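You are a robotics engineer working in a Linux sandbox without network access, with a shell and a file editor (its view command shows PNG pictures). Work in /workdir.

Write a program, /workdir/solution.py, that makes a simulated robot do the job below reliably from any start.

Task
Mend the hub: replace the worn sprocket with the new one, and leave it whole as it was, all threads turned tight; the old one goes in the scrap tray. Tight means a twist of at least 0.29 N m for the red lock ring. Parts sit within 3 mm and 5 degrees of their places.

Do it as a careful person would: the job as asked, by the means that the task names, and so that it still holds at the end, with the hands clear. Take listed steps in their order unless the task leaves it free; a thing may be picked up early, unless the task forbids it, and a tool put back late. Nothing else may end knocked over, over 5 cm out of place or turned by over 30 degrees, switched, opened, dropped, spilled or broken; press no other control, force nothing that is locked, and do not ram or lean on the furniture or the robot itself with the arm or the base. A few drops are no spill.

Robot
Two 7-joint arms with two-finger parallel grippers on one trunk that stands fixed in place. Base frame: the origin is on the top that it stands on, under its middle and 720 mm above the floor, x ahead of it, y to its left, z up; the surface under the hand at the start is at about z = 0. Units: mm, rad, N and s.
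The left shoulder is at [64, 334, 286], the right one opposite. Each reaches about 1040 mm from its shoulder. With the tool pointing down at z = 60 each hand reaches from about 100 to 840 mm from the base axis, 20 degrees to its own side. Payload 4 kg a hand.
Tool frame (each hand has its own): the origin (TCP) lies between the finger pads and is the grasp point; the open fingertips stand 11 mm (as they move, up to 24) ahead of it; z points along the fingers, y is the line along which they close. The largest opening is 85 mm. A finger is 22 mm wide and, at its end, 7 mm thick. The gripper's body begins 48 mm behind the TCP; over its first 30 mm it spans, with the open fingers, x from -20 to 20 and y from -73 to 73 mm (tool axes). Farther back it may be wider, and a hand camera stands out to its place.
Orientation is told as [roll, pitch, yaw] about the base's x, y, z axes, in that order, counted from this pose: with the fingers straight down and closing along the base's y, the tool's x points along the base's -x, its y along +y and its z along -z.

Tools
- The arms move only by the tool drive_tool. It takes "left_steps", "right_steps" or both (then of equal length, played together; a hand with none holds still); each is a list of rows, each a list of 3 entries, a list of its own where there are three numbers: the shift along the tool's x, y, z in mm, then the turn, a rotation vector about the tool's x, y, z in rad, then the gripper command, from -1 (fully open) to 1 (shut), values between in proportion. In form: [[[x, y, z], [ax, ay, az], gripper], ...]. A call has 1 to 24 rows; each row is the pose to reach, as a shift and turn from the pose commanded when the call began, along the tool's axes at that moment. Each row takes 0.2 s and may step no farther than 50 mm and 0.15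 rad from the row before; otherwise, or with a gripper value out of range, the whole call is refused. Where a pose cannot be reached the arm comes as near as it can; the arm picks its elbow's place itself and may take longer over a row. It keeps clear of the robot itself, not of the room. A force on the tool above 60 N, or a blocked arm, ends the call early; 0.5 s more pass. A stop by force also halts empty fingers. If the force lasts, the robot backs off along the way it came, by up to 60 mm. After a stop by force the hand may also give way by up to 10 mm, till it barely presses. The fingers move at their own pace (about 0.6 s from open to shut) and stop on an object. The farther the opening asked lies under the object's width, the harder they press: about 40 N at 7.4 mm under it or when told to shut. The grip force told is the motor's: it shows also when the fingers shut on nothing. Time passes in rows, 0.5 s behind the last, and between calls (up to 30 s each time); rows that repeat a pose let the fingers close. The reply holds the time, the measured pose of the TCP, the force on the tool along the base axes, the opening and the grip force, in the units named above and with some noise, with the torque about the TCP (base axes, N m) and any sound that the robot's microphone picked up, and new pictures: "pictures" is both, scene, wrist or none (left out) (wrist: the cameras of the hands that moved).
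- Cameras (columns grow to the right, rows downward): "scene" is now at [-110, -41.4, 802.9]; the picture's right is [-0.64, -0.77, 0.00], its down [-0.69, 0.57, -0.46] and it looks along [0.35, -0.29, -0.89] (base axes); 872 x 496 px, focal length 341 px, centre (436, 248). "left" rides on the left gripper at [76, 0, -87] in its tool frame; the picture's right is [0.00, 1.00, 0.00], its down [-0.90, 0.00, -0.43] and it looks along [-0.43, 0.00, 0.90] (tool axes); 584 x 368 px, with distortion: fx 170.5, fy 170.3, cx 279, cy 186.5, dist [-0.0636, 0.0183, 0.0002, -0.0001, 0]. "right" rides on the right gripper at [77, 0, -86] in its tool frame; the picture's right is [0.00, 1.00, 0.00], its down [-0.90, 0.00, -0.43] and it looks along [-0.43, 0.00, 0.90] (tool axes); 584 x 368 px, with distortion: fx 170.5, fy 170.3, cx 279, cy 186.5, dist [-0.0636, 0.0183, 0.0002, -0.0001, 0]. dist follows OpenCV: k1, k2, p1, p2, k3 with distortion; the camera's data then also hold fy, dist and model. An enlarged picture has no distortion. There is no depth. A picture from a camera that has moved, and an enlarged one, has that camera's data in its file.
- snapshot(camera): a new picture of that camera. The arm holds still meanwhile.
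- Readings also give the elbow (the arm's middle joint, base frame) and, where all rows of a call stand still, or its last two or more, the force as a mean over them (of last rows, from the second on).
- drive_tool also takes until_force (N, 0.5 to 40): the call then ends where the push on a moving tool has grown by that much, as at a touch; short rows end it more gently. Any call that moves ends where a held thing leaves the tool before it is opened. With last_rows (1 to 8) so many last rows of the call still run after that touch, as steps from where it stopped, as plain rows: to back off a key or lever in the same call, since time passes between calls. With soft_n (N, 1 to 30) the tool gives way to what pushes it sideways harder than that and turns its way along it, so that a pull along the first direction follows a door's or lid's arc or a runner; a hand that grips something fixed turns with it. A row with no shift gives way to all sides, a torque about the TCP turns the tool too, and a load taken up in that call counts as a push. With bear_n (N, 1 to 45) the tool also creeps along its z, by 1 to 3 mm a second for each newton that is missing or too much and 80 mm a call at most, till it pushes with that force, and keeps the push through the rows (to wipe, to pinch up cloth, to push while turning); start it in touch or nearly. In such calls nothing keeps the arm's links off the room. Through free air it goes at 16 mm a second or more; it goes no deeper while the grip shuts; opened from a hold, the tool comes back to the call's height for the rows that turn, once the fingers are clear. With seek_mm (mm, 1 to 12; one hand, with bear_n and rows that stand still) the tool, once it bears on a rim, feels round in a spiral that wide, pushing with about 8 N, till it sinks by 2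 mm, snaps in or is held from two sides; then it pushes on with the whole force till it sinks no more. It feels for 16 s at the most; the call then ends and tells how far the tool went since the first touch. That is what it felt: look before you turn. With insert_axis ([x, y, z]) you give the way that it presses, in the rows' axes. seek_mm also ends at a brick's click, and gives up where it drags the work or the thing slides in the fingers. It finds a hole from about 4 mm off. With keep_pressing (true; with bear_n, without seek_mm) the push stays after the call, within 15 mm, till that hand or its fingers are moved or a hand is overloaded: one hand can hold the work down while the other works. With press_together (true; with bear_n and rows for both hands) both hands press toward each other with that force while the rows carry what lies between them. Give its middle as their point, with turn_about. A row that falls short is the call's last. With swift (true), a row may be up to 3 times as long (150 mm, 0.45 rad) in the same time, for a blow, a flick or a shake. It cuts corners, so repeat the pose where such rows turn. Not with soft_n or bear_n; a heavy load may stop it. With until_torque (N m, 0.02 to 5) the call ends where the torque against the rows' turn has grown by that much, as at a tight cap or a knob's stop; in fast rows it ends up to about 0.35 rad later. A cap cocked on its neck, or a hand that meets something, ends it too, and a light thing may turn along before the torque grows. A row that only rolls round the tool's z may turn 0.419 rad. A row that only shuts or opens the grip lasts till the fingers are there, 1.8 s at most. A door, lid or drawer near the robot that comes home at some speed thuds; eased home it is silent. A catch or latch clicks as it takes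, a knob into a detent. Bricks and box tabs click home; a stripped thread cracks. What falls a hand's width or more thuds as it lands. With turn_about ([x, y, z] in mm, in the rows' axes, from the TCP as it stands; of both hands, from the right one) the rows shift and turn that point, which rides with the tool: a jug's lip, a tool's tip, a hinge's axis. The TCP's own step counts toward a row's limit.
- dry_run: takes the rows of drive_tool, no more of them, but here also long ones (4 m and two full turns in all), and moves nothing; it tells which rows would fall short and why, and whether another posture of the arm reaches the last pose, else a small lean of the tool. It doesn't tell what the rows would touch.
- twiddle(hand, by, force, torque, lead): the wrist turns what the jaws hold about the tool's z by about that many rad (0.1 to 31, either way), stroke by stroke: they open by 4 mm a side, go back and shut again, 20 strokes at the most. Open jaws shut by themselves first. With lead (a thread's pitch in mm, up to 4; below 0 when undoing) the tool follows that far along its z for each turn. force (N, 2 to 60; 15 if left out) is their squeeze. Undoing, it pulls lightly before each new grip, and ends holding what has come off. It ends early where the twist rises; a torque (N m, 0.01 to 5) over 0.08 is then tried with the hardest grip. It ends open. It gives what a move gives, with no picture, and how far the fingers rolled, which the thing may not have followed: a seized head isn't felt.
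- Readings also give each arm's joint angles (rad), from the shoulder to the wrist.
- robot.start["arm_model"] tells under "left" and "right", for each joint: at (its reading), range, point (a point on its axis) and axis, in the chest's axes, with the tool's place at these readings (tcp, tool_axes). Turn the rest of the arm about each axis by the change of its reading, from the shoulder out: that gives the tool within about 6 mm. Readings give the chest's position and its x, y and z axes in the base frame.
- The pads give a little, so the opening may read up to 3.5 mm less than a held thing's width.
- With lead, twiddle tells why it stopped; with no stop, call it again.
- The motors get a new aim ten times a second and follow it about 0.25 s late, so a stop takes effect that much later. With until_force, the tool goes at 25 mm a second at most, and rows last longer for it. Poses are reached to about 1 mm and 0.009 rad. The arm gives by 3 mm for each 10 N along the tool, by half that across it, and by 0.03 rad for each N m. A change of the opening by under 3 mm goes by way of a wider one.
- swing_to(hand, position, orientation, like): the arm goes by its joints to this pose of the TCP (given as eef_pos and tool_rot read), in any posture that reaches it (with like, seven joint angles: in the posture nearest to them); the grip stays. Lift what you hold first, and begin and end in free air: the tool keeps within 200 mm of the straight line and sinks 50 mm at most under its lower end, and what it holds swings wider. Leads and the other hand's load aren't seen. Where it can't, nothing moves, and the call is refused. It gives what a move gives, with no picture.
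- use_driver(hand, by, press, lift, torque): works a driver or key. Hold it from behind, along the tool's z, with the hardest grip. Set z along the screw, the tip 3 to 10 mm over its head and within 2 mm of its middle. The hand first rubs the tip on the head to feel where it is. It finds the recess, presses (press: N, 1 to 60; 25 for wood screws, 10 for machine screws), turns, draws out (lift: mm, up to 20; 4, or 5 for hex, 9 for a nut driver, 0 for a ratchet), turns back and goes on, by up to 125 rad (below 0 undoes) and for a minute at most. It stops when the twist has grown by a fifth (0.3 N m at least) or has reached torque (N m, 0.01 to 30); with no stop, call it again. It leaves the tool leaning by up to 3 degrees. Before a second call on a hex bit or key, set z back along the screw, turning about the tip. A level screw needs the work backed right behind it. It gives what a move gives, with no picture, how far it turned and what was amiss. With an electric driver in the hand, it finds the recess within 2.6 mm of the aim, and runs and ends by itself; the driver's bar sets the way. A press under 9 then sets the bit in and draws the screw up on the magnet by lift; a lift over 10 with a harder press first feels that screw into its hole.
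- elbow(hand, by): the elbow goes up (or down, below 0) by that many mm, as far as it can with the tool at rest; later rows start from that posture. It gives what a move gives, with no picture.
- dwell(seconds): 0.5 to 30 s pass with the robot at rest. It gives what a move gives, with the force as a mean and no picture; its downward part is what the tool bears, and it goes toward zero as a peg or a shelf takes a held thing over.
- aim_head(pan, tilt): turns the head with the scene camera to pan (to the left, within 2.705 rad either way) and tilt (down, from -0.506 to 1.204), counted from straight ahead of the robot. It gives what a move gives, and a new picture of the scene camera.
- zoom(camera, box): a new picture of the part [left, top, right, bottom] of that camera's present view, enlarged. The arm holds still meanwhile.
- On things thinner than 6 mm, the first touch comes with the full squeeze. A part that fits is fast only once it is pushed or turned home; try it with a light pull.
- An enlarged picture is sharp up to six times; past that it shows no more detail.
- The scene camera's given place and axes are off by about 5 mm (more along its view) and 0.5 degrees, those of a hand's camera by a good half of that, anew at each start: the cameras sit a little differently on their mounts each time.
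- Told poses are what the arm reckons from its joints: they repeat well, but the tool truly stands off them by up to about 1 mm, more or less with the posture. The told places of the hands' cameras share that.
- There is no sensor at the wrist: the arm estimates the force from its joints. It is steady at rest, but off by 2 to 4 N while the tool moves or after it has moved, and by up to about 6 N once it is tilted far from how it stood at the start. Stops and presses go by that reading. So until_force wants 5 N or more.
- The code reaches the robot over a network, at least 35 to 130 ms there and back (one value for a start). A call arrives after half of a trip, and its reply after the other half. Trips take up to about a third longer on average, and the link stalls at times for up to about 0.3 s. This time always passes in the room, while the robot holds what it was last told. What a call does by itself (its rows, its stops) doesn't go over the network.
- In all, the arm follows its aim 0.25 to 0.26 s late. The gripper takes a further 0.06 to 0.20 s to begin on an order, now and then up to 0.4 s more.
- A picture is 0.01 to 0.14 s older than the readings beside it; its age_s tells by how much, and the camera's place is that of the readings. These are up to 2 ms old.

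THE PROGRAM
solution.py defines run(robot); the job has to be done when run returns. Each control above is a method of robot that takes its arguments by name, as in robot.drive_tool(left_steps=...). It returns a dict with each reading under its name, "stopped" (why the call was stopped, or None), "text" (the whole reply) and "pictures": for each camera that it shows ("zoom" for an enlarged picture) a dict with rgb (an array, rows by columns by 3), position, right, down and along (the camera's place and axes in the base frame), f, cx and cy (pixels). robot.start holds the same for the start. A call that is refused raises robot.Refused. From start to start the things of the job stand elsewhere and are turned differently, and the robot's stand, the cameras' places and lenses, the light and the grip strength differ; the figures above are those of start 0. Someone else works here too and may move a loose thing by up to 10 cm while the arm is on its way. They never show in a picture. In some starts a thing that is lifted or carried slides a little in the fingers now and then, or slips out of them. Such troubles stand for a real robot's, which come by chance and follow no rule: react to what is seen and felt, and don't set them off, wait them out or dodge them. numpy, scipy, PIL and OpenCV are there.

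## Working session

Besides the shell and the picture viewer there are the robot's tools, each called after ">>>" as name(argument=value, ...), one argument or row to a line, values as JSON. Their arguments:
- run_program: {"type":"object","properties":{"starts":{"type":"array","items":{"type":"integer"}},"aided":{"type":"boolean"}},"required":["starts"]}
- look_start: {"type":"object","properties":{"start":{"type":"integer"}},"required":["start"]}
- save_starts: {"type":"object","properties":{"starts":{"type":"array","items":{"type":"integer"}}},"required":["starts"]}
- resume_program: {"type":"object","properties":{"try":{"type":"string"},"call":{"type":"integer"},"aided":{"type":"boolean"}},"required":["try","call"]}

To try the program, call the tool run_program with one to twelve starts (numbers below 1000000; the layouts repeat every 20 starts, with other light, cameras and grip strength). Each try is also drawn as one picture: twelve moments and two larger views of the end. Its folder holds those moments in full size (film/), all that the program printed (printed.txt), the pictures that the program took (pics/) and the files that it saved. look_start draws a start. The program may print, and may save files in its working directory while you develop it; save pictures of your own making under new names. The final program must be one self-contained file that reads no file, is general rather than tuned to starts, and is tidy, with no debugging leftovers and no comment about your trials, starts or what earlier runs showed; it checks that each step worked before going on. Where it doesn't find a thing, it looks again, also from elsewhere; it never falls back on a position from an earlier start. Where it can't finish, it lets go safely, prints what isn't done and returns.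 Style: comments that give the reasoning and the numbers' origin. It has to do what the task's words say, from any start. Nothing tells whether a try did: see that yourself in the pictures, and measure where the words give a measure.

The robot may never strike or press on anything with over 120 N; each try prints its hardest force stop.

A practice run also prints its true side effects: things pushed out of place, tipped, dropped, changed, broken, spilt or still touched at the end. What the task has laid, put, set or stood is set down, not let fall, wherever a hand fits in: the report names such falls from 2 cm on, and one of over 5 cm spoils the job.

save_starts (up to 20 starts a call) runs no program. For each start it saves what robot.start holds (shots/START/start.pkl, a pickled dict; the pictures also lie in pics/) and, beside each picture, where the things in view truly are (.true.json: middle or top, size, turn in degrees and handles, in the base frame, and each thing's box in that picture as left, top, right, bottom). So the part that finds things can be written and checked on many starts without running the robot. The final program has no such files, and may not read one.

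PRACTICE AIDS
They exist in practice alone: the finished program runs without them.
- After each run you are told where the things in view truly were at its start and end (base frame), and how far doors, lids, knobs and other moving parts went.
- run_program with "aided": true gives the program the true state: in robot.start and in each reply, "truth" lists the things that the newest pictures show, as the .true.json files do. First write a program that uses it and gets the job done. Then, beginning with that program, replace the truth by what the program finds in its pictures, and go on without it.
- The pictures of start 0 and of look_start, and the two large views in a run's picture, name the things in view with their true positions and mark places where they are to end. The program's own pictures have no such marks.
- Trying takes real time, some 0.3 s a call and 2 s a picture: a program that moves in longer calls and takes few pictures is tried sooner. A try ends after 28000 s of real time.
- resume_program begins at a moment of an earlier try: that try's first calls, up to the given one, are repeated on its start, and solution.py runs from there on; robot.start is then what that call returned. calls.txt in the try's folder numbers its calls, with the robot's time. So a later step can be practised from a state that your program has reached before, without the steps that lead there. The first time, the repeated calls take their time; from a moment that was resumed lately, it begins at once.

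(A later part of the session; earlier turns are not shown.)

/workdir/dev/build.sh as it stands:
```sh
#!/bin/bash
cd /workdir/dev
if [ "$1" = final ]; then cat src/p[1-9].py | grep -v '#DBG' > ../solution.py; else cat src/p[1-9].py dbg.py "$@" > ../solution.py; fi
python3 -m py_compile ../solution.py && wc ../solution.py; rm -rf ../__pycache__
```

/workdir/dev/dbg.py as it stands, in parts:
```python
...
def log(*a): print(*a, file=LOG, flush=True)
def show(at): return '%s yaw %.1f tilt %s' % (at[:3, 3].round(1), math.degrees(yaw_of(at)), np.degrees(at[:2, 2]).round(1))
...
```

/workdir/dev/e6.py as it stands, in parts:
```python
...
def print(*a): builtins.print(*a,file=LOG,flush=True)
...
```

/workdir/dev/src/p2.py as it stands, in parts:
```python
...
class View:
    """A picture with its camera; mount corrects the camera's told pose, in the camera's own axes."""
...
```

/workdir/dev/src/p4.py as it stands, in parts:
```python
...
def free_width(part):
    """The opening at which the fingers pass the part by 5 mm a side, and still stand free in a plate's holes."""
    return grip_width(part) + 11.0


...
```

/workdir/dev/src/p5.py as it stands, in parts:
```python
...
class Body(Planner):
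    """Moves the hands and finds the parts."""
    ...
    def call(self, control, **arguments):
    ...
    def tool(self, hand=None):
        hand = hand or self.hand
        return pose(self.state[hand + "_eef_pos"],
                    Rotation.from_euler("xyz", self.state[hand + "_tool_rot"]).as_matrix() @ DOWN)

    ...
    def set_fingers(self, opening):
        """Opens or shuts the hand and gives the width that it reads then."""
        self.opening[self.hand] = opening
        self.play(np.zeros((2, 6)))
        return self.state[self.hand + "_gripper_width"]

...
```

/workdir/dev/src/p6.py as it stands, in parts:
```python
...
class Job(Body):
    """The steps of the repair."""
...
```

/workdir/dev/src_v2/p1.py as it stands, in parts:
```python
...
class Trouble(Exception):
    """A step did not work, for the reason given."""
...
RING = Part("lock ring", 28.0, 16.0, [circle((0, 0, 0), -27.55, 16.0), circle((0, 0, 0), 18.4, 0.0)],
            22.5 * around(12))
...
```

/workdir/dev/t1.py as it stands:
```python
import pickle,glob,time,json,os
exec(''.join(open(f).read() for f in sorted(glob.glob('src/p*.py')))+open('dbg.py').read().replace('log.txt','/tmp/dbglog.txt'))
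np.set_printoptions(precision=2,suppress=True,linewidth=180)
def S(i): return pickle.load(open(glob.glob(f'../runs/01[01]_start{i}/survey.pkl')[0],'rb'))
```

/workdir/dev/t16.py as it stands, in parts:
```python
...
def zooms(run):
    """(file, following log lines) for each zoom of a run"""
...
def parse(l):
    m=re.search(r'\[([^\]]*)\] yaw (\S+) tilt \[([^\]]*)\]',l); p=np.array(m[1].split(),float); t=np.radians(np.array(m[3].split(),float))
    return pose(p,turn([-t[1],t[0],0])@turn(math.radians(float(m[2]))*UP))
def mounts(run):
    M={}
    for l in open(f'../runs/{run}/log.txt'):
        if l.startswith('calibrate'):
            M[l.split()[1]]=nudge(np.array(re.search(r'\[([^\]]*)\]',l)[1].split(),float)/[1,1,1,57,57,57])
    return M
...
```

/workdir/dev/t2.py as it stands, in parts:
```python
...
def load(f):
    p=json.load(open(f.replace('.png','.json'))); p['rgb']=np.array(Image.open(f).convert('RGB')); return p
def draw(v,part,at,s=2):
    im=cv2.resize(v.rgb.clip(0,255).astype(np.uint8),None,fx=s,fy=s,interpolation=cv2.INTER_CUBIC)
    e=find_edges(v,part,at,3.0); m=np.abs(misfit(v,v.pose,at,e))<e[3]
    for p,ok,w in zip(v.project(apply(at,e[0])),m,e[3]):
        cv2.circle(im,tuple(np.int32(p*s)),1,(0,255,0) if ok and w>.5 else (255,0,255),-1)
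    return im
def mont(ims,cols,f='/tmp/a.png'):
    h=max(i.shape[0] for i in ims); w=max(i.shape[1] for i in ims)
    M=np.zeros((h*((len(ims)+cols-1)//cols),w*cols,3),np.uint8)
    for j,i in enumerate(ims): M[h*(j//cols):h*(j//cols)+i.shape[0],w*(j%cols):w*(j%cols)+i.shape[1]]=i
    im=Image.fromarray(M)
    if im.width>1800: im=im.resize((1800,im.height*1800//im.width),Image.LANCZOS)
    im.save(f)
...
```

```bash
cd /workdir/runs/024_start258 && grep -n "STEP\|TROUBLE\|calibrate\|take \|way \|down \|twists" log.txt | cut -c1-220; echo; awk '/STEP screw/{c++} c==1' log.txt | head -110 | cut -c1-210
```

```text
2:STEP find the parts
29:calibrate left [-0.34 -1.22 -3.17 -0.18 -0.03  0.02] [210.1 -51.6  71. ] yaw 30.2 tilt [0. 0.] 
30:STEP bring the lock ring to the bench
77:way bench [  45.7 -159.2   16. ] yaw 20.0 tilt [0. 0.] 0.7762873448105101
88:down [  45.  -161.6   16.1] yaw 20.1 tilt [0.2 0.2] over goal 0.1
95:STEP bring the chain guard to the bench
96:take chain guard left [234.7 -37.   84.9] yaw -149.9 tilt [-24.8 -14.4] 0.0 1
113:way bench [365.7 140.8   9. ] yaw 40.0 tilt [0. 0.] 0.7102310519333831
124:down [366.7 141.    9.2] yaw 39.7 tilt [-0. -0.] over goal 0.2
131:STEP bring the worn sprocket to the tray
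132:take worn sprocket left [233.7 -37.8  76.9] yaw -149.8 tilt [-24.8 -14.4] 0.5 1
149:way tray [ 238.5 -281.     8. ] yaw 100.0 tilt [0. 0.] 0.7734256173404972
163:down [ 239.9 -280.9   12.6] yaw 100.4 tilt [-0.1  0.3] over goal 4.6
170:STEP bring the new sprocket to the hub
171:take new sprocket left [168.1 103.8  37.9] yaw 136.6 tilt [-20.8  19.7] -0.5 1
188:way hub [210.1 -51.6  62. ] yaw 30.2 tilt [0. 0.] 0.272734449717427
201:down [209.6 -51.3  63.7] yaw 30.2 tilt [0.5 0.5] over goal 1.7
208:STEP bring the chain guard to the hub
209:take chain guard left [388.9 159.5  22.9] yaw -140.3 tilt [-22.1 -18.3] 0.0 1
226:way hub [210.1 -51.6  71. ] yaw 30.2 tilt [0. 0.] 0.05084199757511261
239:down [209.9 -51.6  71.5] yaw 30.3 tilt [0.3 0. ] over goal 0.5
246:STEP screw the lock ring on tight
247:take lock ring left [  46.3 -161.3   25. ] yaw 50.0 tilt [0. 0.] 0.0 1
268:TROUBLE the lock ring is not in sight
278:take lock ring left [-22.9 -95.4  25. ] yaw -100.5 tilt [0. 0.] -1.0 1
295:TROUBLE the lock ring cannot be brought to the hub in this grip
296:way bench [  45.7 -159.2   16. ] yaw 20.0 tilt [0. 0.] 2.303577776472207
307:down [  47.5 -159.6   15.4] yaw 20.0 tilt [-0.1 -0.1] over goal -0.6
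321:take lock ring left [  47.6 -159.8   25. ] yaw 140.0 tilt [0. 0.] 0.0 1
338:way hub [210.1 -51.6  93. ] yaw 90.2 tilt [0. 0.] 0.2786714062411352
351:down [210.5 -51.1  92.2] yaw 89.9 tilt [-0.2  0. ] over goal -0.8
417:twists -0.1175 [ 0.    0.    0.11 -0.01 -0.01  0.46  0.68  0.66  0.65]

STEP screw the lock ring on tight
take lock ring left [  46.3 -161.3   25. ] yaw 50.0 tilt [0. 0.] 0.0 1
travel [  46.28 -161.34  160.  ] 2 [ 1.6   0.57  0.    1.57  0.    1.   -2.47]
   #151 265.8 drive 1 l [233.0, -36.2, 160.2] [0.004, 0.532, 0.529] F [1.8, -0.9, -0.5] Tz -0.41 w 83.7 0.0   
   #152 279.9 swing 0 l [46.6, -161.5, 159.5] [-0.003, -0.001, -2.265] F [1.4, 0.3, 0.6] Tz -0.13 w 83.7 0.1 [ 1.61  0.57  0.03  1.57 -0.02  1.   -2.45]  
   #153 280.8 drive 1 l [45.7, -161.5, 160.9] [0.004, 0.005, -2.276] F [1.9, -0.1, -0.8] Tz -0.14 w 83.7 0.1   
   #154 282.1 drive 2 l [45.6, -161.5, 160.8] [0.004, 0.005, -2.276] F [2.1, -0.4, -1.3] Tz -0.15 w 66.3 0.1   
   #155 zoom left
  fit lock ring [  44.6 -163.2    9.6] yaw 19.7 tilt [5.7 5.9] share 0.45 rival 0.00
measure left lock ring [  44.6 -163.2    9.6] yaw 19.7 tilt [5.7 5.9] 
   #156 283.7 drive 4 l [46.0, -161.8, 49.0] [-0.01, -0.14, -2.277] F [0.1, -0.1, -0.7] Tz 0.0 w 66.3 0.1   
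   #157 zoom left
  fit lock ring [  44.6 -163.2    9.6] yaw 19.5 tilt [5.7 5.9] share 0.00 rival 0.00
   #158 snapshot left
   #159 zoom left
  fit lock ring [-16.8 -94.5  15.7] yaw -0.2 tilt [16.2 -1.4] share 0.31 rival 0.00
   #160 zoom left
  fit lock ring [-21.5 -94.6  11.4] yaw -2.4 tilt [21.9 -2.2] share 0.27 rival 0.00
   #161 zoom left
  fit lock ring [ -3.9 -92.2  25.4] yaw -0.7 tilt [8.6 7.2] share 0.22 rival 0.00
   #162 zoom left
  fit lock ring [  3.2 -94.3  27.1] yaw 0.0 tilt [17.6  2.4] share 0.18 rival 0.00
TROUBLE the lock ring is not in sight
   #163 286.9 drive 2 l [45.5, -162.5, 49.1] [-0.01, -0.14, -2.277] F [-0.6, 0.2, -1.7] Tz 0.07 w 79.6 0.0   
   #164 291.9 drive 12 l [45.5, -162.2, 160.7] [-0.007, -0.143, -2.278] F [-0.8, -1.6, -1.0] Tz -0.07 w 79.6 0.0 [ 1.49  0.52 -0.06  1.69 -0.09  0.84 -2.35]  
   #165 292.9 drive 1 l [45.5, -162.0, 160.2] [-0.009, -0.141, -2.278] F [-0.3, -1.2, 0.0] Tz -0.04 w 79.6 0.0   
   #166 zoom left
  fit lock ring [  44.6 -163.2    9.6] yaw 19.5 tilt [5.7 5.9] share 0.00 rival 0.00
   #167 snapshot left
   #168 zoom left
  fit lock ring [-24.3 -95.4  13.6] yaw 0.0 tilt [0.9 0.3] share 0.58 rival 0.00
measure left lock ring [-22.9 -95.4  16. ] yaw 0.0 tilt [0. 0.] 
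take lock ring left [-22.9 -95.4  25. ] yaw -100.5 tilt [0. 0.] -1.0 1
travel [-22.94 -95.42 460.  ] 2 [ 1.12  0.65 -1.    1.78  0.62  1.07 -0.59]
   #169 299.4 drive 8 l [44.2, -161.2, 460.9] [-0.005, -0.143, -2.278] F [0.2, -0.8, -1.4] Tz -0.1 w 79.6 0.1   
   #170 306.4 swing 0 l [-22.7, -95.3, 459.5] [0.004, 0.0, 1.389] F [0.0, -0.8, -1.1] Tz -0.16 w 79.6 0.0 [ 1.25  0.44 -0.97  0.97  0.38  1.89 -0.3 ]  
   #171 308.8 drive 8 l [-22.3, -96.0, 160.2] [-0.002, 0.001, 1.389] F [1.5, -0.2, -0.9] Tz -0.01 w 79.6 0.1   
   #172 310.1 drive 2 l [-22.2, -96.0, 160.3] [-0.002, 0.003, 1.389] F [1.1, 0.8, -0.7] Tz -0.05 w 66.3 0.0   
   #173 zoom left
  fit lock ring [-22.3 -94.9  14.4] yaw 19.5 tilt [0.4 0.4] share 0.68 rival 0.00
measure left lock ring [-22.4 -95.4  16. ] yaw 19.5 tilt [0. 0.] 
   #174 311.9 drive 4 l [-20.8, -95.6, 55.1] [-0.002, 0.001, 1.389] F [0.9, -0.2, -1.0] Tz 0.11 w 66.3 0.0   
   #175 zoom left
  fit lock ring [-22.6 -94.8  14.7] yaw 19.5 tilt [ 0.  -0.2] share 0.70 rival 0.00
measure left lock ring [-22.7 -95.6  16. ] yaw 19.5 tilt [0. 0.] 
   #176 313.1 drive 2 l [-21.5, -95.7, 39.0] [-0.002, 0.001, 1.389] F [0.8, 1.4, -0.9] Tz 0.06 w 66.3 0.0   
   #177 314.6 drive 4 l [-21.2, -95.5, 25.6] [-0.002, 0.001, 1.389] F [0.7, 0.4, -0.7] Tz -0.02 w 66.3 0.2   
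   #178 316.5 drive 2 l [-21.3, -95.6, 26.0] [-0.003, 0.003, 1.389] F [0.6, 0.3, 3.4] Tz 0.0 w 55.1 25.8   
width lock ring 55.1
TROUBLE the lock ring cannot be brought to the hub in this grip
way bench [  45.7 -159.2   16. ] yaw 20.0 tilt [0. 0.] 2.303577776472207
   #180 319.6 drive 9 l [-20.0, -96.5, 66.8] [-0.003, 0.003, 1.389] F [1.8, 0.4, -0.5] Tz -0.03 w 55.1 25.9 [ 1.28  0.76 -0.74  1.86  0.71  0.8  -0.64]  
   #181 zoom left
  fit lock ring [-19.4 -96.   55.6] yaw 19.5 tilt [-0.1  0. ] share 0.64 rival 0.00
load lock ring [-19.4 -96.   55.6] yaw 19.5 tilt [-0.1  0. ] slid [ 2.1  -0.23 -1.17 -0.05 -0.05  0.  ] 
   #182 322.6 drive 11 l [46.7, -159.8, 67.9] [-0.002, 0.002, 1.398] F [0.5, 0.5, -2.1] Tz -0.11 w 55.1 25.7 [ 1.15  0.86 -0.75  1.66  0.71  0.92 -0.44]  
   #183 zoom left
  fit lock ring [  47.2 -159.9   57.1] yaw 20.1 tilt [-0.1 -0.1] share 0.61 rival 0.00
load lock ring [  47.2 -159.9   57.1] yaw 20.1 tilt [-0.1 -0.1] slid [-0.27 -0.51  0.39  0.05 -0.08 -0.  ] 
   #184 323.7 drive 1 l [46.2, -159.3, 57.5] [-0.002, 0.004, 1.398] F [2.5, 0.3, -1.7] Tz -0.02 w 55.1 25.7   
   #185 327.2 drive 14 l [46.9, -159.5, 26.2] [-0.003, 0.002, 1.398] F [0.0, 0.5, 3.1] Tz 0.05 w 55.1 25.7 [ 1.18  0.92 -0.69  1.68  0.76  0.83 -0.48]  
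down [  47.5 -159.6   15.4] yaw 20.0 tilt [-0.1 -0.1] over goal -0.6
   #186 328.4 drive 2 l [46.8, -159.6, 24.6] [-0.003, 0.002, 1.398] F [1.5, -0.9, -1.6] Tz 0.0 w 66.3 0.1   
   #187 329.9 drive 4 l [46.3, -160.1, 42.9] [-0.003, 0.004, 1.398] F [0.3, 1.0, -2.3] Tz -0.06 w 66.3 0.0   
   #188 330.9 drive 2 l [46.5, -159.2, 87.8] [-0.003, 0.004, 1.398] F [1.0, 0.3, -1.8] Tz -0.05 w 66.3 0.0   
   #189 332.4 drive 2 l [46.5, -159.4, 87.9] [-0.003, 0.004, 1.398] F [1.4, 0.1, -2.2] Tz -0.06 w 79.3 0.1   
   #190 336.0 drive 8 l [46.0, -159.4, 160.7] [-0.003, 0.004, 1.398] F [1.5, 0.4, -2.6] Tz -0.17 w 79.3 0.0   
   #191 336.8 drive 1 l [46.1, -159.4, 160.6] [-0.003, 0.004, 1.398] F [1.7, 0.7, -2.6] Tz -0.15 w 79.3 0.2   
   #192 zoom left
  fit lock ring [  48.5 -157.2    7.4] yaw 19.7 tilt [-0.6 -9.8] share 0.44 rival 0.00
measure left lock ring [  48.5 -157.2    7.4] yaw 19.7 tilt [-0.6 -9.8] 
   #193 snapshot left
   #194 zoom left
  fit lock ring [  47.7 -159.3   14.6] yaw -0.0 tilt [0.5 0.3] share 0.61 rival 0.00
measure left lock ring [  47.6 -159.8   16. ] yaw -0.0 tilt [0. 0.] 
take lock ring left [  47.6 -159.8   25. ] yaw 140.0 tilt [0. 0.] 0.0 1
travel [  47.57 -159.77  260.  ] 2 [1.6  0.57 0.   1.58 0.   0.99 2.24]
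   #195 339.2 drive 3 l [45.6, -158.9, 260.7] [-0.004, 0.005, 1.398] F [2.5, -0.7, -2.4] Tz -0.06 w 79.3 0.1   
   #196 347.1 swing 0 l [47.8, -159.7, 259.7] [-0.002, 0.003, -0.698] F [0.1, 0.8, -1.3] Tz -0.06 w 79.3 0.0 [ 1.53  0.47 -0.09  1.4   0.04  1.27  2.22]  
   #197 348.4 drive 3 l [48.3, -160.5, 160.5] [0.004, -0.003, -0.7] F [0.3, 0.4, -1.1] Tz 0.03 w 79.6 0.1   
   #198 349.8 drive 2 l [47.9, -159.7, 160.1] [0.004, -0.003, -0.7] F [0.4, -0.7, -1.0] Tz -0.05 w 66.3 0.1   
   #199 zoom left
  fit lock ring [  47.8 -160.2   12.7] yaw 20.0 tilt [-2.8  3.9] share 0.48 rival 0.00
measure left lock ring [  46.9 -159.5   16. ] yaw 20.0 tilt [0. 0.] 
   #200 351.5 drive 4 l [47.3, -159.7, 54.5] [0.005, -0.002, -0.7] F [1.1, -0.5, -0.7] Tz -0.08 w 66.3 0.1   
   #201 zoom left
  fit lock ring [  47.8 -159.7   15. ] yaw 20.0 tilt [-0.   0.4] share 0.72 rival 0.00
measure left lock ring [  47.3 -159.3   16. ] yaw 20.0 tilt [0. 0.] 
   #202 352.8 drive 2 l [48.5, -159.9, 38.5] [0.004, -0.003, -0.7] F [0.1, -0.1, -0.4] Tz -0.03 w 66.3 0.0   
   #203 354.2 drive 4 l [47.9, -159.5, 25.2] [0.004, -0.003, -0.7] F [0.6, -0.5, -0.7] Tz 0.02 w 66.3 0.1   
   #204 356.0 drive 2 l [48.0, -159.5, 25.4] [0.004, -0.003, -0.7] F [0.7, -0.4, -0.6] Tz 0.01 w 55.1 25.7   
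width lock ring 55.1
way hub [210.1 -51.6  93. ] yaw 90.2 tilt [0. 0.] 0.2786714062411352
   #206 358.6 drive 9 l [48.2, -160.2, 66.5] [0.002, -0.003, -0.7] F [0.2, -0.7, -1.6] Tz -0.04 w 55.1 25.7 [ 1.56  0.71 -0.06  1.67  0.06  0.76  2.19]  
   #207 zoom left
  fit lock ring [  47.9 -160.2   56.4] yaw 20.0 tilt [-0.   0.5] share 0.63 rival 0.00
load lock ring [  47.9 -160.2   56.4] yaw 20.0 tilt [-0.   0.5] slid [ 0.32 -0.31 -0.66 -0.4   0.03 -0.  ] 
   #208 363.9 drive 22 l [211.0, -51.5, 124.8] [0.007, 0.004, 0.522] F [0.7, 0.2, -1.8] Tz -0.07 w 55.1 25.7 [ 1.38  0.48  0.26  1.9  -0.18  0.79  1.6 ]  
   #209 zoom left
  fit lock ring [210.  -52.9 114.8] yaw 89.9 tilt [-0.1  0.1] share 0.63 rival 0.00
load lock ring [210.  -52.9 114.8] yaw 89.9 tilt [-0.1  0.1] slid [-1.17  0.84  0.05 -0.09 -0.01  0.  ] 
   #210 zoom left
aim chain guard [-0.24  0.22] share 0.61
   #211 365.1 drive 1 l [211.5, -50.0, 113.9] [0.009, 0.002, 0.52] F [-0.7, -0.5, -1.6] Tz -0.02 w 55.1 25.3   
   #212 367.2 drive 6 l [211.5, -49.7, 102.2] [0.007, 0.002, 0.52] F [1.2, 0.3, 1.5] Tz -0.06 w 55.1 24.8  stopped in row 6 (left hand): the force on the tool changed by as much as was asked; the c 
down [210.5 -51.1  92.2] yaw 89.9 tilt [-0.2  0. ] over goal -0.8
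   #213 368.4 drive 2 l [211.5, -49.8, 102.1] [0.007, 0.002, 0.525] F [1.4, 0.0, -0.1] Tz -0.03 w 66.3 0.1   
   #214 369.7 drive 3 l [211.2, -49.8, 120.8] [0.007, 0.002, 0.525] F [0.5, -1.4, -1.3] Tz -0.26 w 66.3 0.0   
   #215 370.8 drive 2 l [211.3, -50.2, 165.7] [0.005, 0.002, 0.526] F [0.5, -0.8, -1.2] Tz -0.04 w 66.3 0.0   
   #216 zoom left
```

View /workdir/runs/024_start246/film.png

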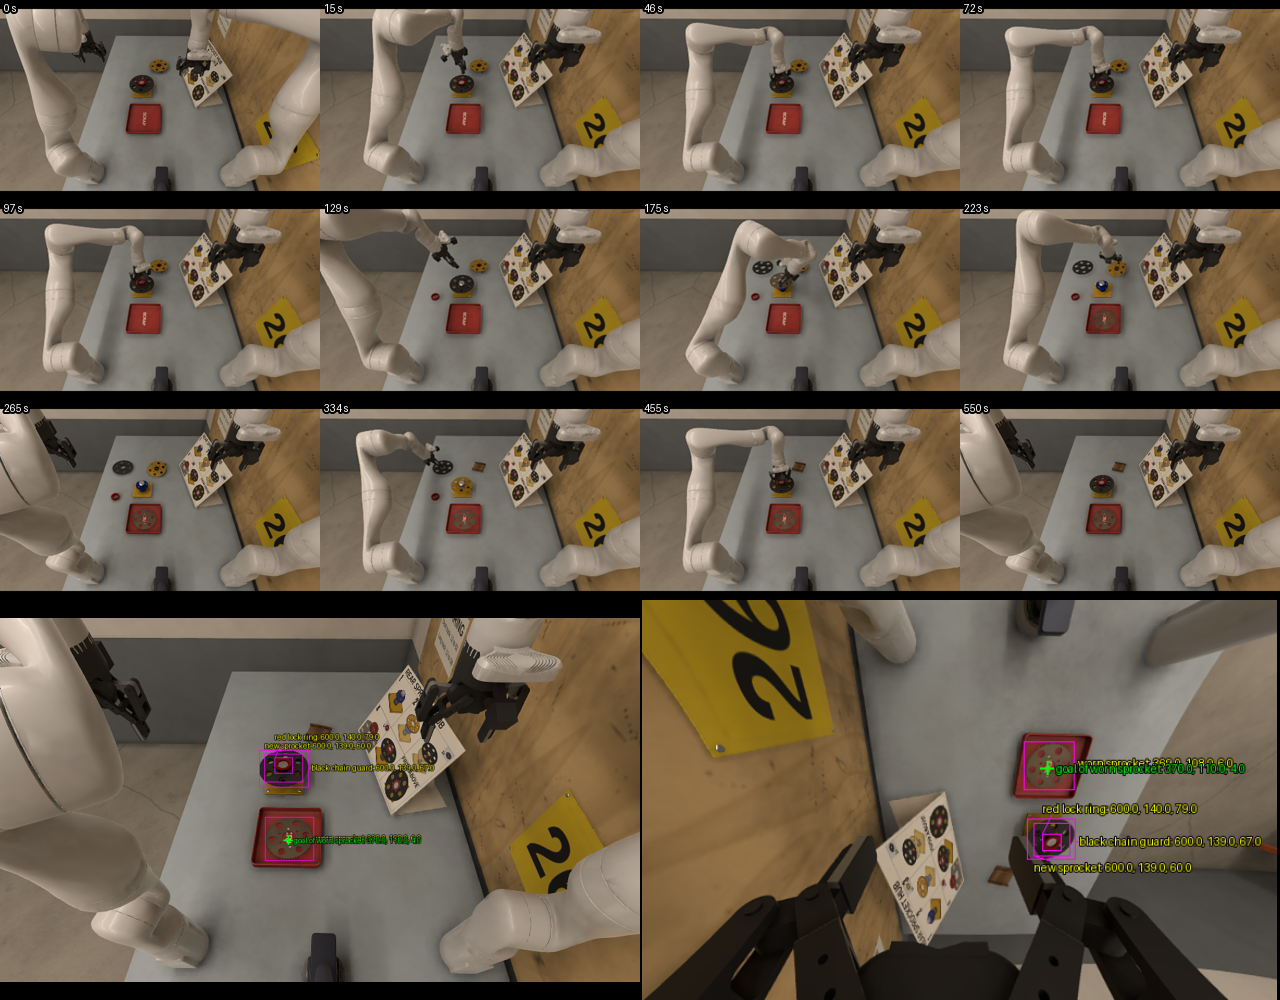

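```bash
cd /workdir/runs/024_start258 && ls pics | sed -n 1,200p | tr '\n' ' ' | cut -c1-3000; cat /workdir/dev/t16.py
```

```text
000_left.json 000_left.png 000_right.json 000_right.png 000_scene.json 000_scene.png 002_scene.json 002_scene.png 003_zoom.json 003_zoom.png 004_scene.json 004_scene.png 005_zoom.json 005_zoom.png 006_scene.json 006_scene.png 007_zoom.json 007_zoom.png 011_zoom.json 011_zoom.png 012_zoom.json 012_zoom.png 014_zoom.json 014_zoom.png 017_zoom.json 017_zoom.png 026_zoom.json 026_zoom.png 071_zoom.json 071_zoom.png 074_zoom.json 074_zoom.png 081_zoom.json 081_zoom.png 087_zoom.json 087_zoom.png 089_zoom.json 089_zoom.png 096_zoom.json 096_zoom.png 099_zoom.json 099_zoom.png 106_zoom.json 106_zoom.png 111_zoom.json 111_zoom.png 113_zoom.json 113_zoom.png 120_zoom.json 120_zoom.png 123_zoom.json 123_zoom.png 124_zoom.json 124_zoom.png 130_zoom.json 130_zoom.png 136_zoom.json 136_zoom.png 138_zoom.json 138_zoom.png 145_zoom.json 145_zoom.png 147_zoom.json 147_zoom.png 148_zoom.json 148_zoom.png 155_zoom.json 155_zoom.png 160_zoom.json 160_zoom.png 162_zoom.json 162_zoom.png 169_zoom.json 169_zoom.png 171_zoom.json 171_zoom.png 172_zoom.json 172_zoom.png 179_zoom.json 179_zoom.png 185_zoom.json 185_zoom.png 187_zoom.json 187_zoom.png 188_left.json 188_left.png 189_zoom.json 189_zoom.png 190_zoom.json 190_zoom.png 191_zoom.json 191_zoom.png 192_zoom.json 192_zoom.png 196_zoom.json 196_zoom.png 197_left.json 197_left.png 198_zoom.json 198_zoom.png 204_zoom.json 204_zoom.png 206_zoom.json 206_zoom.png 213_zoom.json 213_zoom.png 215_zoom.json 215_zoom.png 225_zoom.json 225_zoom.png 226_left.json 226_left.png 227_zoom.json 227_zoom.png 232_zoom.json 232_zoom.png 234_zoom.json 234_zoom.png 241_zoom.json 241_zoom.png 243_zoom.json 243_zoom.png 244_zoom.json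 244_zoom.png 250_zoom.json 250_zoom.png 256_zoom.json 256_zoom.png 306_zoom.json 306_zoom.png 
from t2 import *
import re,sys
def zooms(run):
    """(file, following log lines) for each zoom of a run"""
    fs=sorted(glob.glob(f'../runs/{run}/pics/*zoom.png')); L=open(f'../runs/{run}/log.txt').read().split('\n'); out=[]
    idx=[i for i,l in enumerate(L) if re.match(r'   #\d+ zoom',l)]
    for f,i in zip(fs,idx):
        j=i+1
        while j<len(L) and not L[j].startswith('   #'): j+=1
        out.append((f,L[i].split()[-1],L[i+1:j]))
    return out
def parse(l):
    m=re.search(r'\[([^\]]*)\] yaw (\S+) tilt \[([^\]]*)\]',l); p=np.array(m[1].split(),float); t=np.radians(np.array(m[3].split(),float))
    return pose(p,turn([-t[1],t[0],0])@turn(math.radians(float(m[2]))*UP))
def mounts(run):
    M={}
    for l in open(f'../runs/{run}/log.txt'):
        if l.startswith('calibrate'):
            M[l.split()[1]]=nudge(np.array(re.search(r'\[([^\]]*)\]',l)[1].split(),float)/[1,1,1,57,57,57])
    return M
if __name__=='__main__':
    ims=[]
    for run in sys.argv[1:]:
        M=mounts(run); Z=zooms(run)
        k=[i for i,z in enumerate(Z) if z[2] and 'fit scrap' in z[2][0] and z[1]!='scene'][0]
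        for (f,cam,ls),part in zip(Z[k-1:k+1],(WORN,TRAY)):
            v=View(load(f),M[cam]); ims.append(draw(v,part,parse(ls[0]),1))
    mont(ims,2)
```

```bash
cd /workdir/runs && for d in 024_* 019_*; do echo "$d: $(grep '^down' $d/log.txt | sed 's/.*over goal //' | tr '\n' ' ')"; done; grep -h "^twists" 024_*/log.txt
```

```text
024_start240: -0.3 0.5 3.1 0.5 9.2 0.6 -0.4 
024_start242: -0.7 0.7 4.8 2.4 9.1 0.6 -0.4 
024_start243: -0.4 -0.0 2.7 0.4 0.7 -0.7 
024_start246: -0.3 0.3 6.0 10.9 0.1 7.5 0.8 -1.0 
024_start247: -0.6 0.6 4.4 1.0 0.8 -0.8 
024_start248: -1.0 0.7 1.5 0.3 0.2 -0.9 
024_start252: -0.5 0.1 1.6 1.8 0.7 -0.8 
024_start253: -0.4 0.5 2.9 0.3 0.6 -1.1 
024_start256: -0.6 0.5 4.5 0.1 9.3 -0.0 -1.1 
024_start257: -0.8 -0.5 1.8 0.4 -0.1 -0.9 
024_start258: 0.1 0.2 4.6 1.7 0.5 -0.6 -0.8 
024_start265: -1.0 0.5 3.5 1.6 0.3 -0.6 
019_start100: -0.9 0.3 2.4 0.3 0.2 -1.0 
019_start102: 0.0 0.8 5.2 2.7 8.8 0.1 -0.3 
019_start103: -0.4 0.3 4.9 0.5 1.2 -0.6 
019_start105: -0.1 0.6 5.2 0.4 1.0 -0.4 
019_start106: 0.1 0.5 5.2 0.4 0.7 -0.7 
019_start107: -0.6 0.5 4.2 11.4 0.5 0.1 -0.8 
019_start108: -0.2 0.5 3.3 0.4 0.3 -0.6 
019_start112: -0.8 0.6 2.6 0.3 8.3 1.0 -0.5 
019_start113: -0.3 0.6 2.4 0.6 0.9 -0.7 
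019_start116: -0.7 0.5 2.1 0.5 0.3 -0.5 
019_start117: -0.6 0.3 1.9 0.6 0.6 3.1 -1.0 
019_start118: -0.6 0.3 4.4 0.8 0.3 -0.6 
twists -0.005000000000000003 [ 0.    0.    0.52  0.64  0.55  0.24  0.52  0.3   0.34  0.08 -0.12 -0.1   0.42  0.86  0.64  0.64]
twists -0.0325 [0.   0.   0.35 0.32 0.3  0.26 0.09 0.16 0.05 0.1  0.3  0.5  0.51 0.75 0.65 0.89]
twists -0.18250000000000002 [ 0.    0.    0.53  0.38  0.46  0.49  0.21  0.16  0.11  0.2   0.19  0.05  0.09 -0.03  0.62  0.78  0.85]
twists -0.0075 [0.   0.   0.5  0.57 0.32 0.37 0.26 0.32 0.19 0.09 0.13 0.13 0.58 0.49 0.49 0.48 0.65 0.84]
twists -0.002499999999999999 [0.   0.   0.41 0.4  0.38 0.21 0.2  0.11 0.08 0.35 0.73 0.88]
twists -0.1525 [0.   0.   0.45 0.32 0.37 0.36 0.33 0.35 0.26 0.17 0.27 0.5  0.63 1.01]
twists 0.0625 [ 0.    0.    0.17  0.15  0.14  0.2   0.23  0.02 -0.13  0.2   0.46  0.49  0.52  0.53  0.74  0.74]
twists 0.1375 [0.   0.   0.76 0.77 0.7 ]
twists -0.2 [0.   0.   0.28 0.33 0.42 0.36 0.03 0.03 0.05 0.65 0.88 0.66]
twists 0.08499999999999999 [0.   0.   0.34 0.54 0.66 0.88]
twists -0.1175 [ 0.    0.    0.11 -0.01 -0.01  0.46  0.68  0.66  0.65]
twists -0.095 [0.   0.   0.02 0.57 0.66 0.76]
```

```bash
cd /workdir/dev && cat t2.py | head -40; cat > t22.py <<'EOF'
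from t16 import *
run='024_start258'; M=mounts(run); Z=zooms(run); ims=[]
for f,cam,ls in Z:
    n=int(f.split('/')[-1][:3])
    if n in (185,187,189,196,198,225,227,232):
        v=View(load(f),M[cam]); ims.append(draw(v,RING,parse(ls[0]),1))
mont(ims,3)
EOF
python3 t22.py; grep -n "def mont" -A6 *.py | head -20
```

```text
from t1 import *
from PIL import Image
def load(f):
    p=json.load(open(f.replace('.png','.json'))); p['rgb']=np.array(Image.open(f).convert('RGB')); return p
def draw(v,part,at,s=2):
    im=cv2.resize(v.rgb.clip(0,255).astype(np.uint8),None,fx=s,fy=s,interpolation=cv2.INTER_CUBIC)
    e=find_edges(v,part,at,3.0); m=np.abs(misfit(v,v.pose,at,e))<e[3]
    for p,ok,w in zip(v.project(apply(at,e[0])),m,e[3]):
        cv2.circle(im,tuple(np.int32(p*s)),1,(0,255,0) if ok and w>.5 else (255,0,255),-1)
    return im
def mont(ims,cols,f='/tmp/a.png'):
    h=max(i.shape[0] for i in ims); w=max(i.shape[1] for i in ims)
    M=np.zeros((h*((len(ims)+cols-1)//cols),w*cols,3),np.uint8)
    for j,i in enumerate(ims): M[h*(j//cols):h*(j//cols)+i.shape[0],w*(j%cols):w*(j%cols)+i.shape[1]]=i
    im=Image.fromarray(M)
    if im.width>1800: im=im.resize((1800,im.height*1800//im.width),Image.LANCZOS)
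    im.save(f)
def desc(b): return '%s yaw %.1f tilt %s'%(b[:3,3],math.degrees(wrap(yaw_of(b),SIXTH)),np.degrees(b[:2,2]))
SEQ=[(GUARD,71),(GUARD,71),(GUARD,71),(GUARD,71),(GUARD,71),(GUARD,116),(GUARD,9),(WORN,62),(WORN,62),(WORN,115),(WORN,8),(AXLE,82),(AXLE,82),(NEW,23),(NEW,23),(NEW,115),(NEW,93),(NEW,62),(GUARD,9),(GUARD,9),(GUARD,116),(GUARD,103),(GUARD,71),(RING,16),(RING,16),(RING,118)]
if __name__=='__main__':
  import sys
  for st in sys.argv[1:]:
    fs=sorted(glob.glob(f'../runs/009_start{st}/pics/*zoom.png')); ims=[]
    for f,(part,z) in zip(fs,SEQ):
        v=View(load(f)); c=v.pose[:3,3]; ray=v.pose[:3,:3]@np.r_[(v.size/2-v.centre)/v.focal,1]; m=c+ray*(z-c[2])/ray[2]
        t0=time.time(); a=search(v,part,m,60,z,1.25)[0]; b,q=fit(v,part,a,ALL if part is not AXLE else SLIDE,4)
        print(f[-12:-9],part.name[:5],a[:2,3].round(),desc(b),'q %.2f'%q,v.colour(part,b).round(),'%.2f'%(time.time()-t0)); ims.append(draw(v,part,b,1))
    mont([ims[i] for i in (0,3,5,7,9,12,13,16,17,18,23,25)],3)
t2.py:11:def mont(ims,cols,f='/tmp/a.png'):
t2.py-12-    h=max(i.shape[0] for i in ims); w=max(i.shape[1] for i in ims)
t2.py-13-    M=np.zeros((h*((len(ims)+cols-1)//cols),w*cols,3),np.uint8)
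t2.py-14-    for j,i in enumerate(ims): M[h*(j//cols):h*(j//cols)+i.shape[0],w*(j%cols):w*(j%cols)+i.shape[1]]=i
t2.py-15-    im=Image.fromarray(M)
t2.py-16-    if im.width>1800: im=im.resize((1800,im.height*1800//im.width),Image.LANCZOS)
t2.py-17-    im.save(f)
```

View /tmp/a.png

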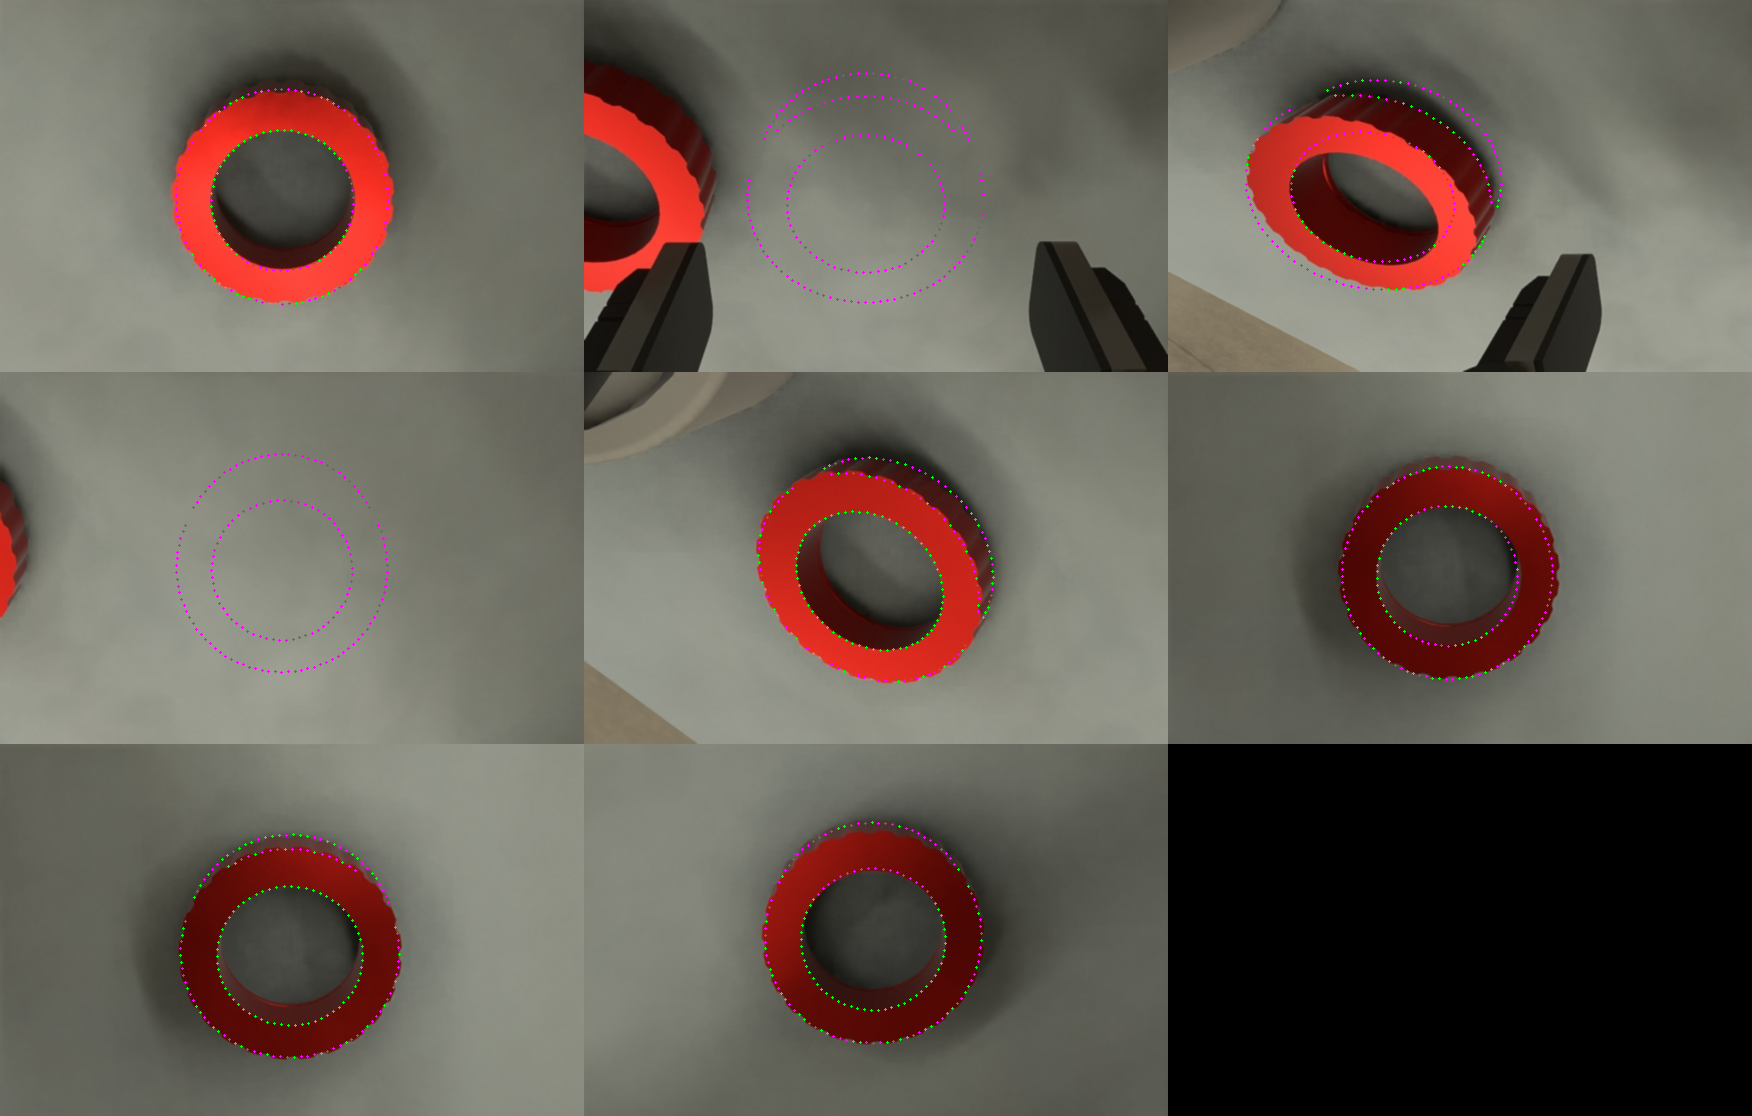

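```bash
cd /workdir/dev && cat > drop.py <<'EOF'

import random
LIMIT = 1500
_play, _move = Body.play, Job.move
def move(self, part, place):
    if not hasattr(self, 'rnd'):
        self.rnd = random.Random(int(np.asarray(self.robot.start['pictures']['scene']['rgb'], np.int64).sum()) + SEED); self.dropped = set()
    if (part.name, place) not in self.dropped:
        self.dropped.add((part.name, place))
        self.fuse = self.rnd.randint(4, 27) if self.rnd.random() < CHANCE.get(part.name, 0.6) else None
    return _move(self, part, place)
def play(self, moves, **options):
    if self.load and getattr(self, 'fuse', None) is not None:
        if self.fuse > len(moves): self.fuse -= len(moves)
        else:
            k, self.fuse = self.fuse, None
            _play(self, moves[:k], **options)
            part = self.load
            log('DROP', part.name, show(self.tool() @ self.held))
            print('DROP', part.name, (self.tool() @ self.held)[:3, 3].round())
            self.set_fingers(free_width(part)); self.call('dwell', seconds=0.5); self.set_fingers(0.0)
            raise Trouble('the held thing left the tool')
    return _play(self, moves, **options)
Body.play, Job.move = play, move
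CHANCE = {'lock ring': 0.9}
SEED = 0
EOF
./build.sh drop.py
```

```text
 1341  9306 71410 ../solution.py
```

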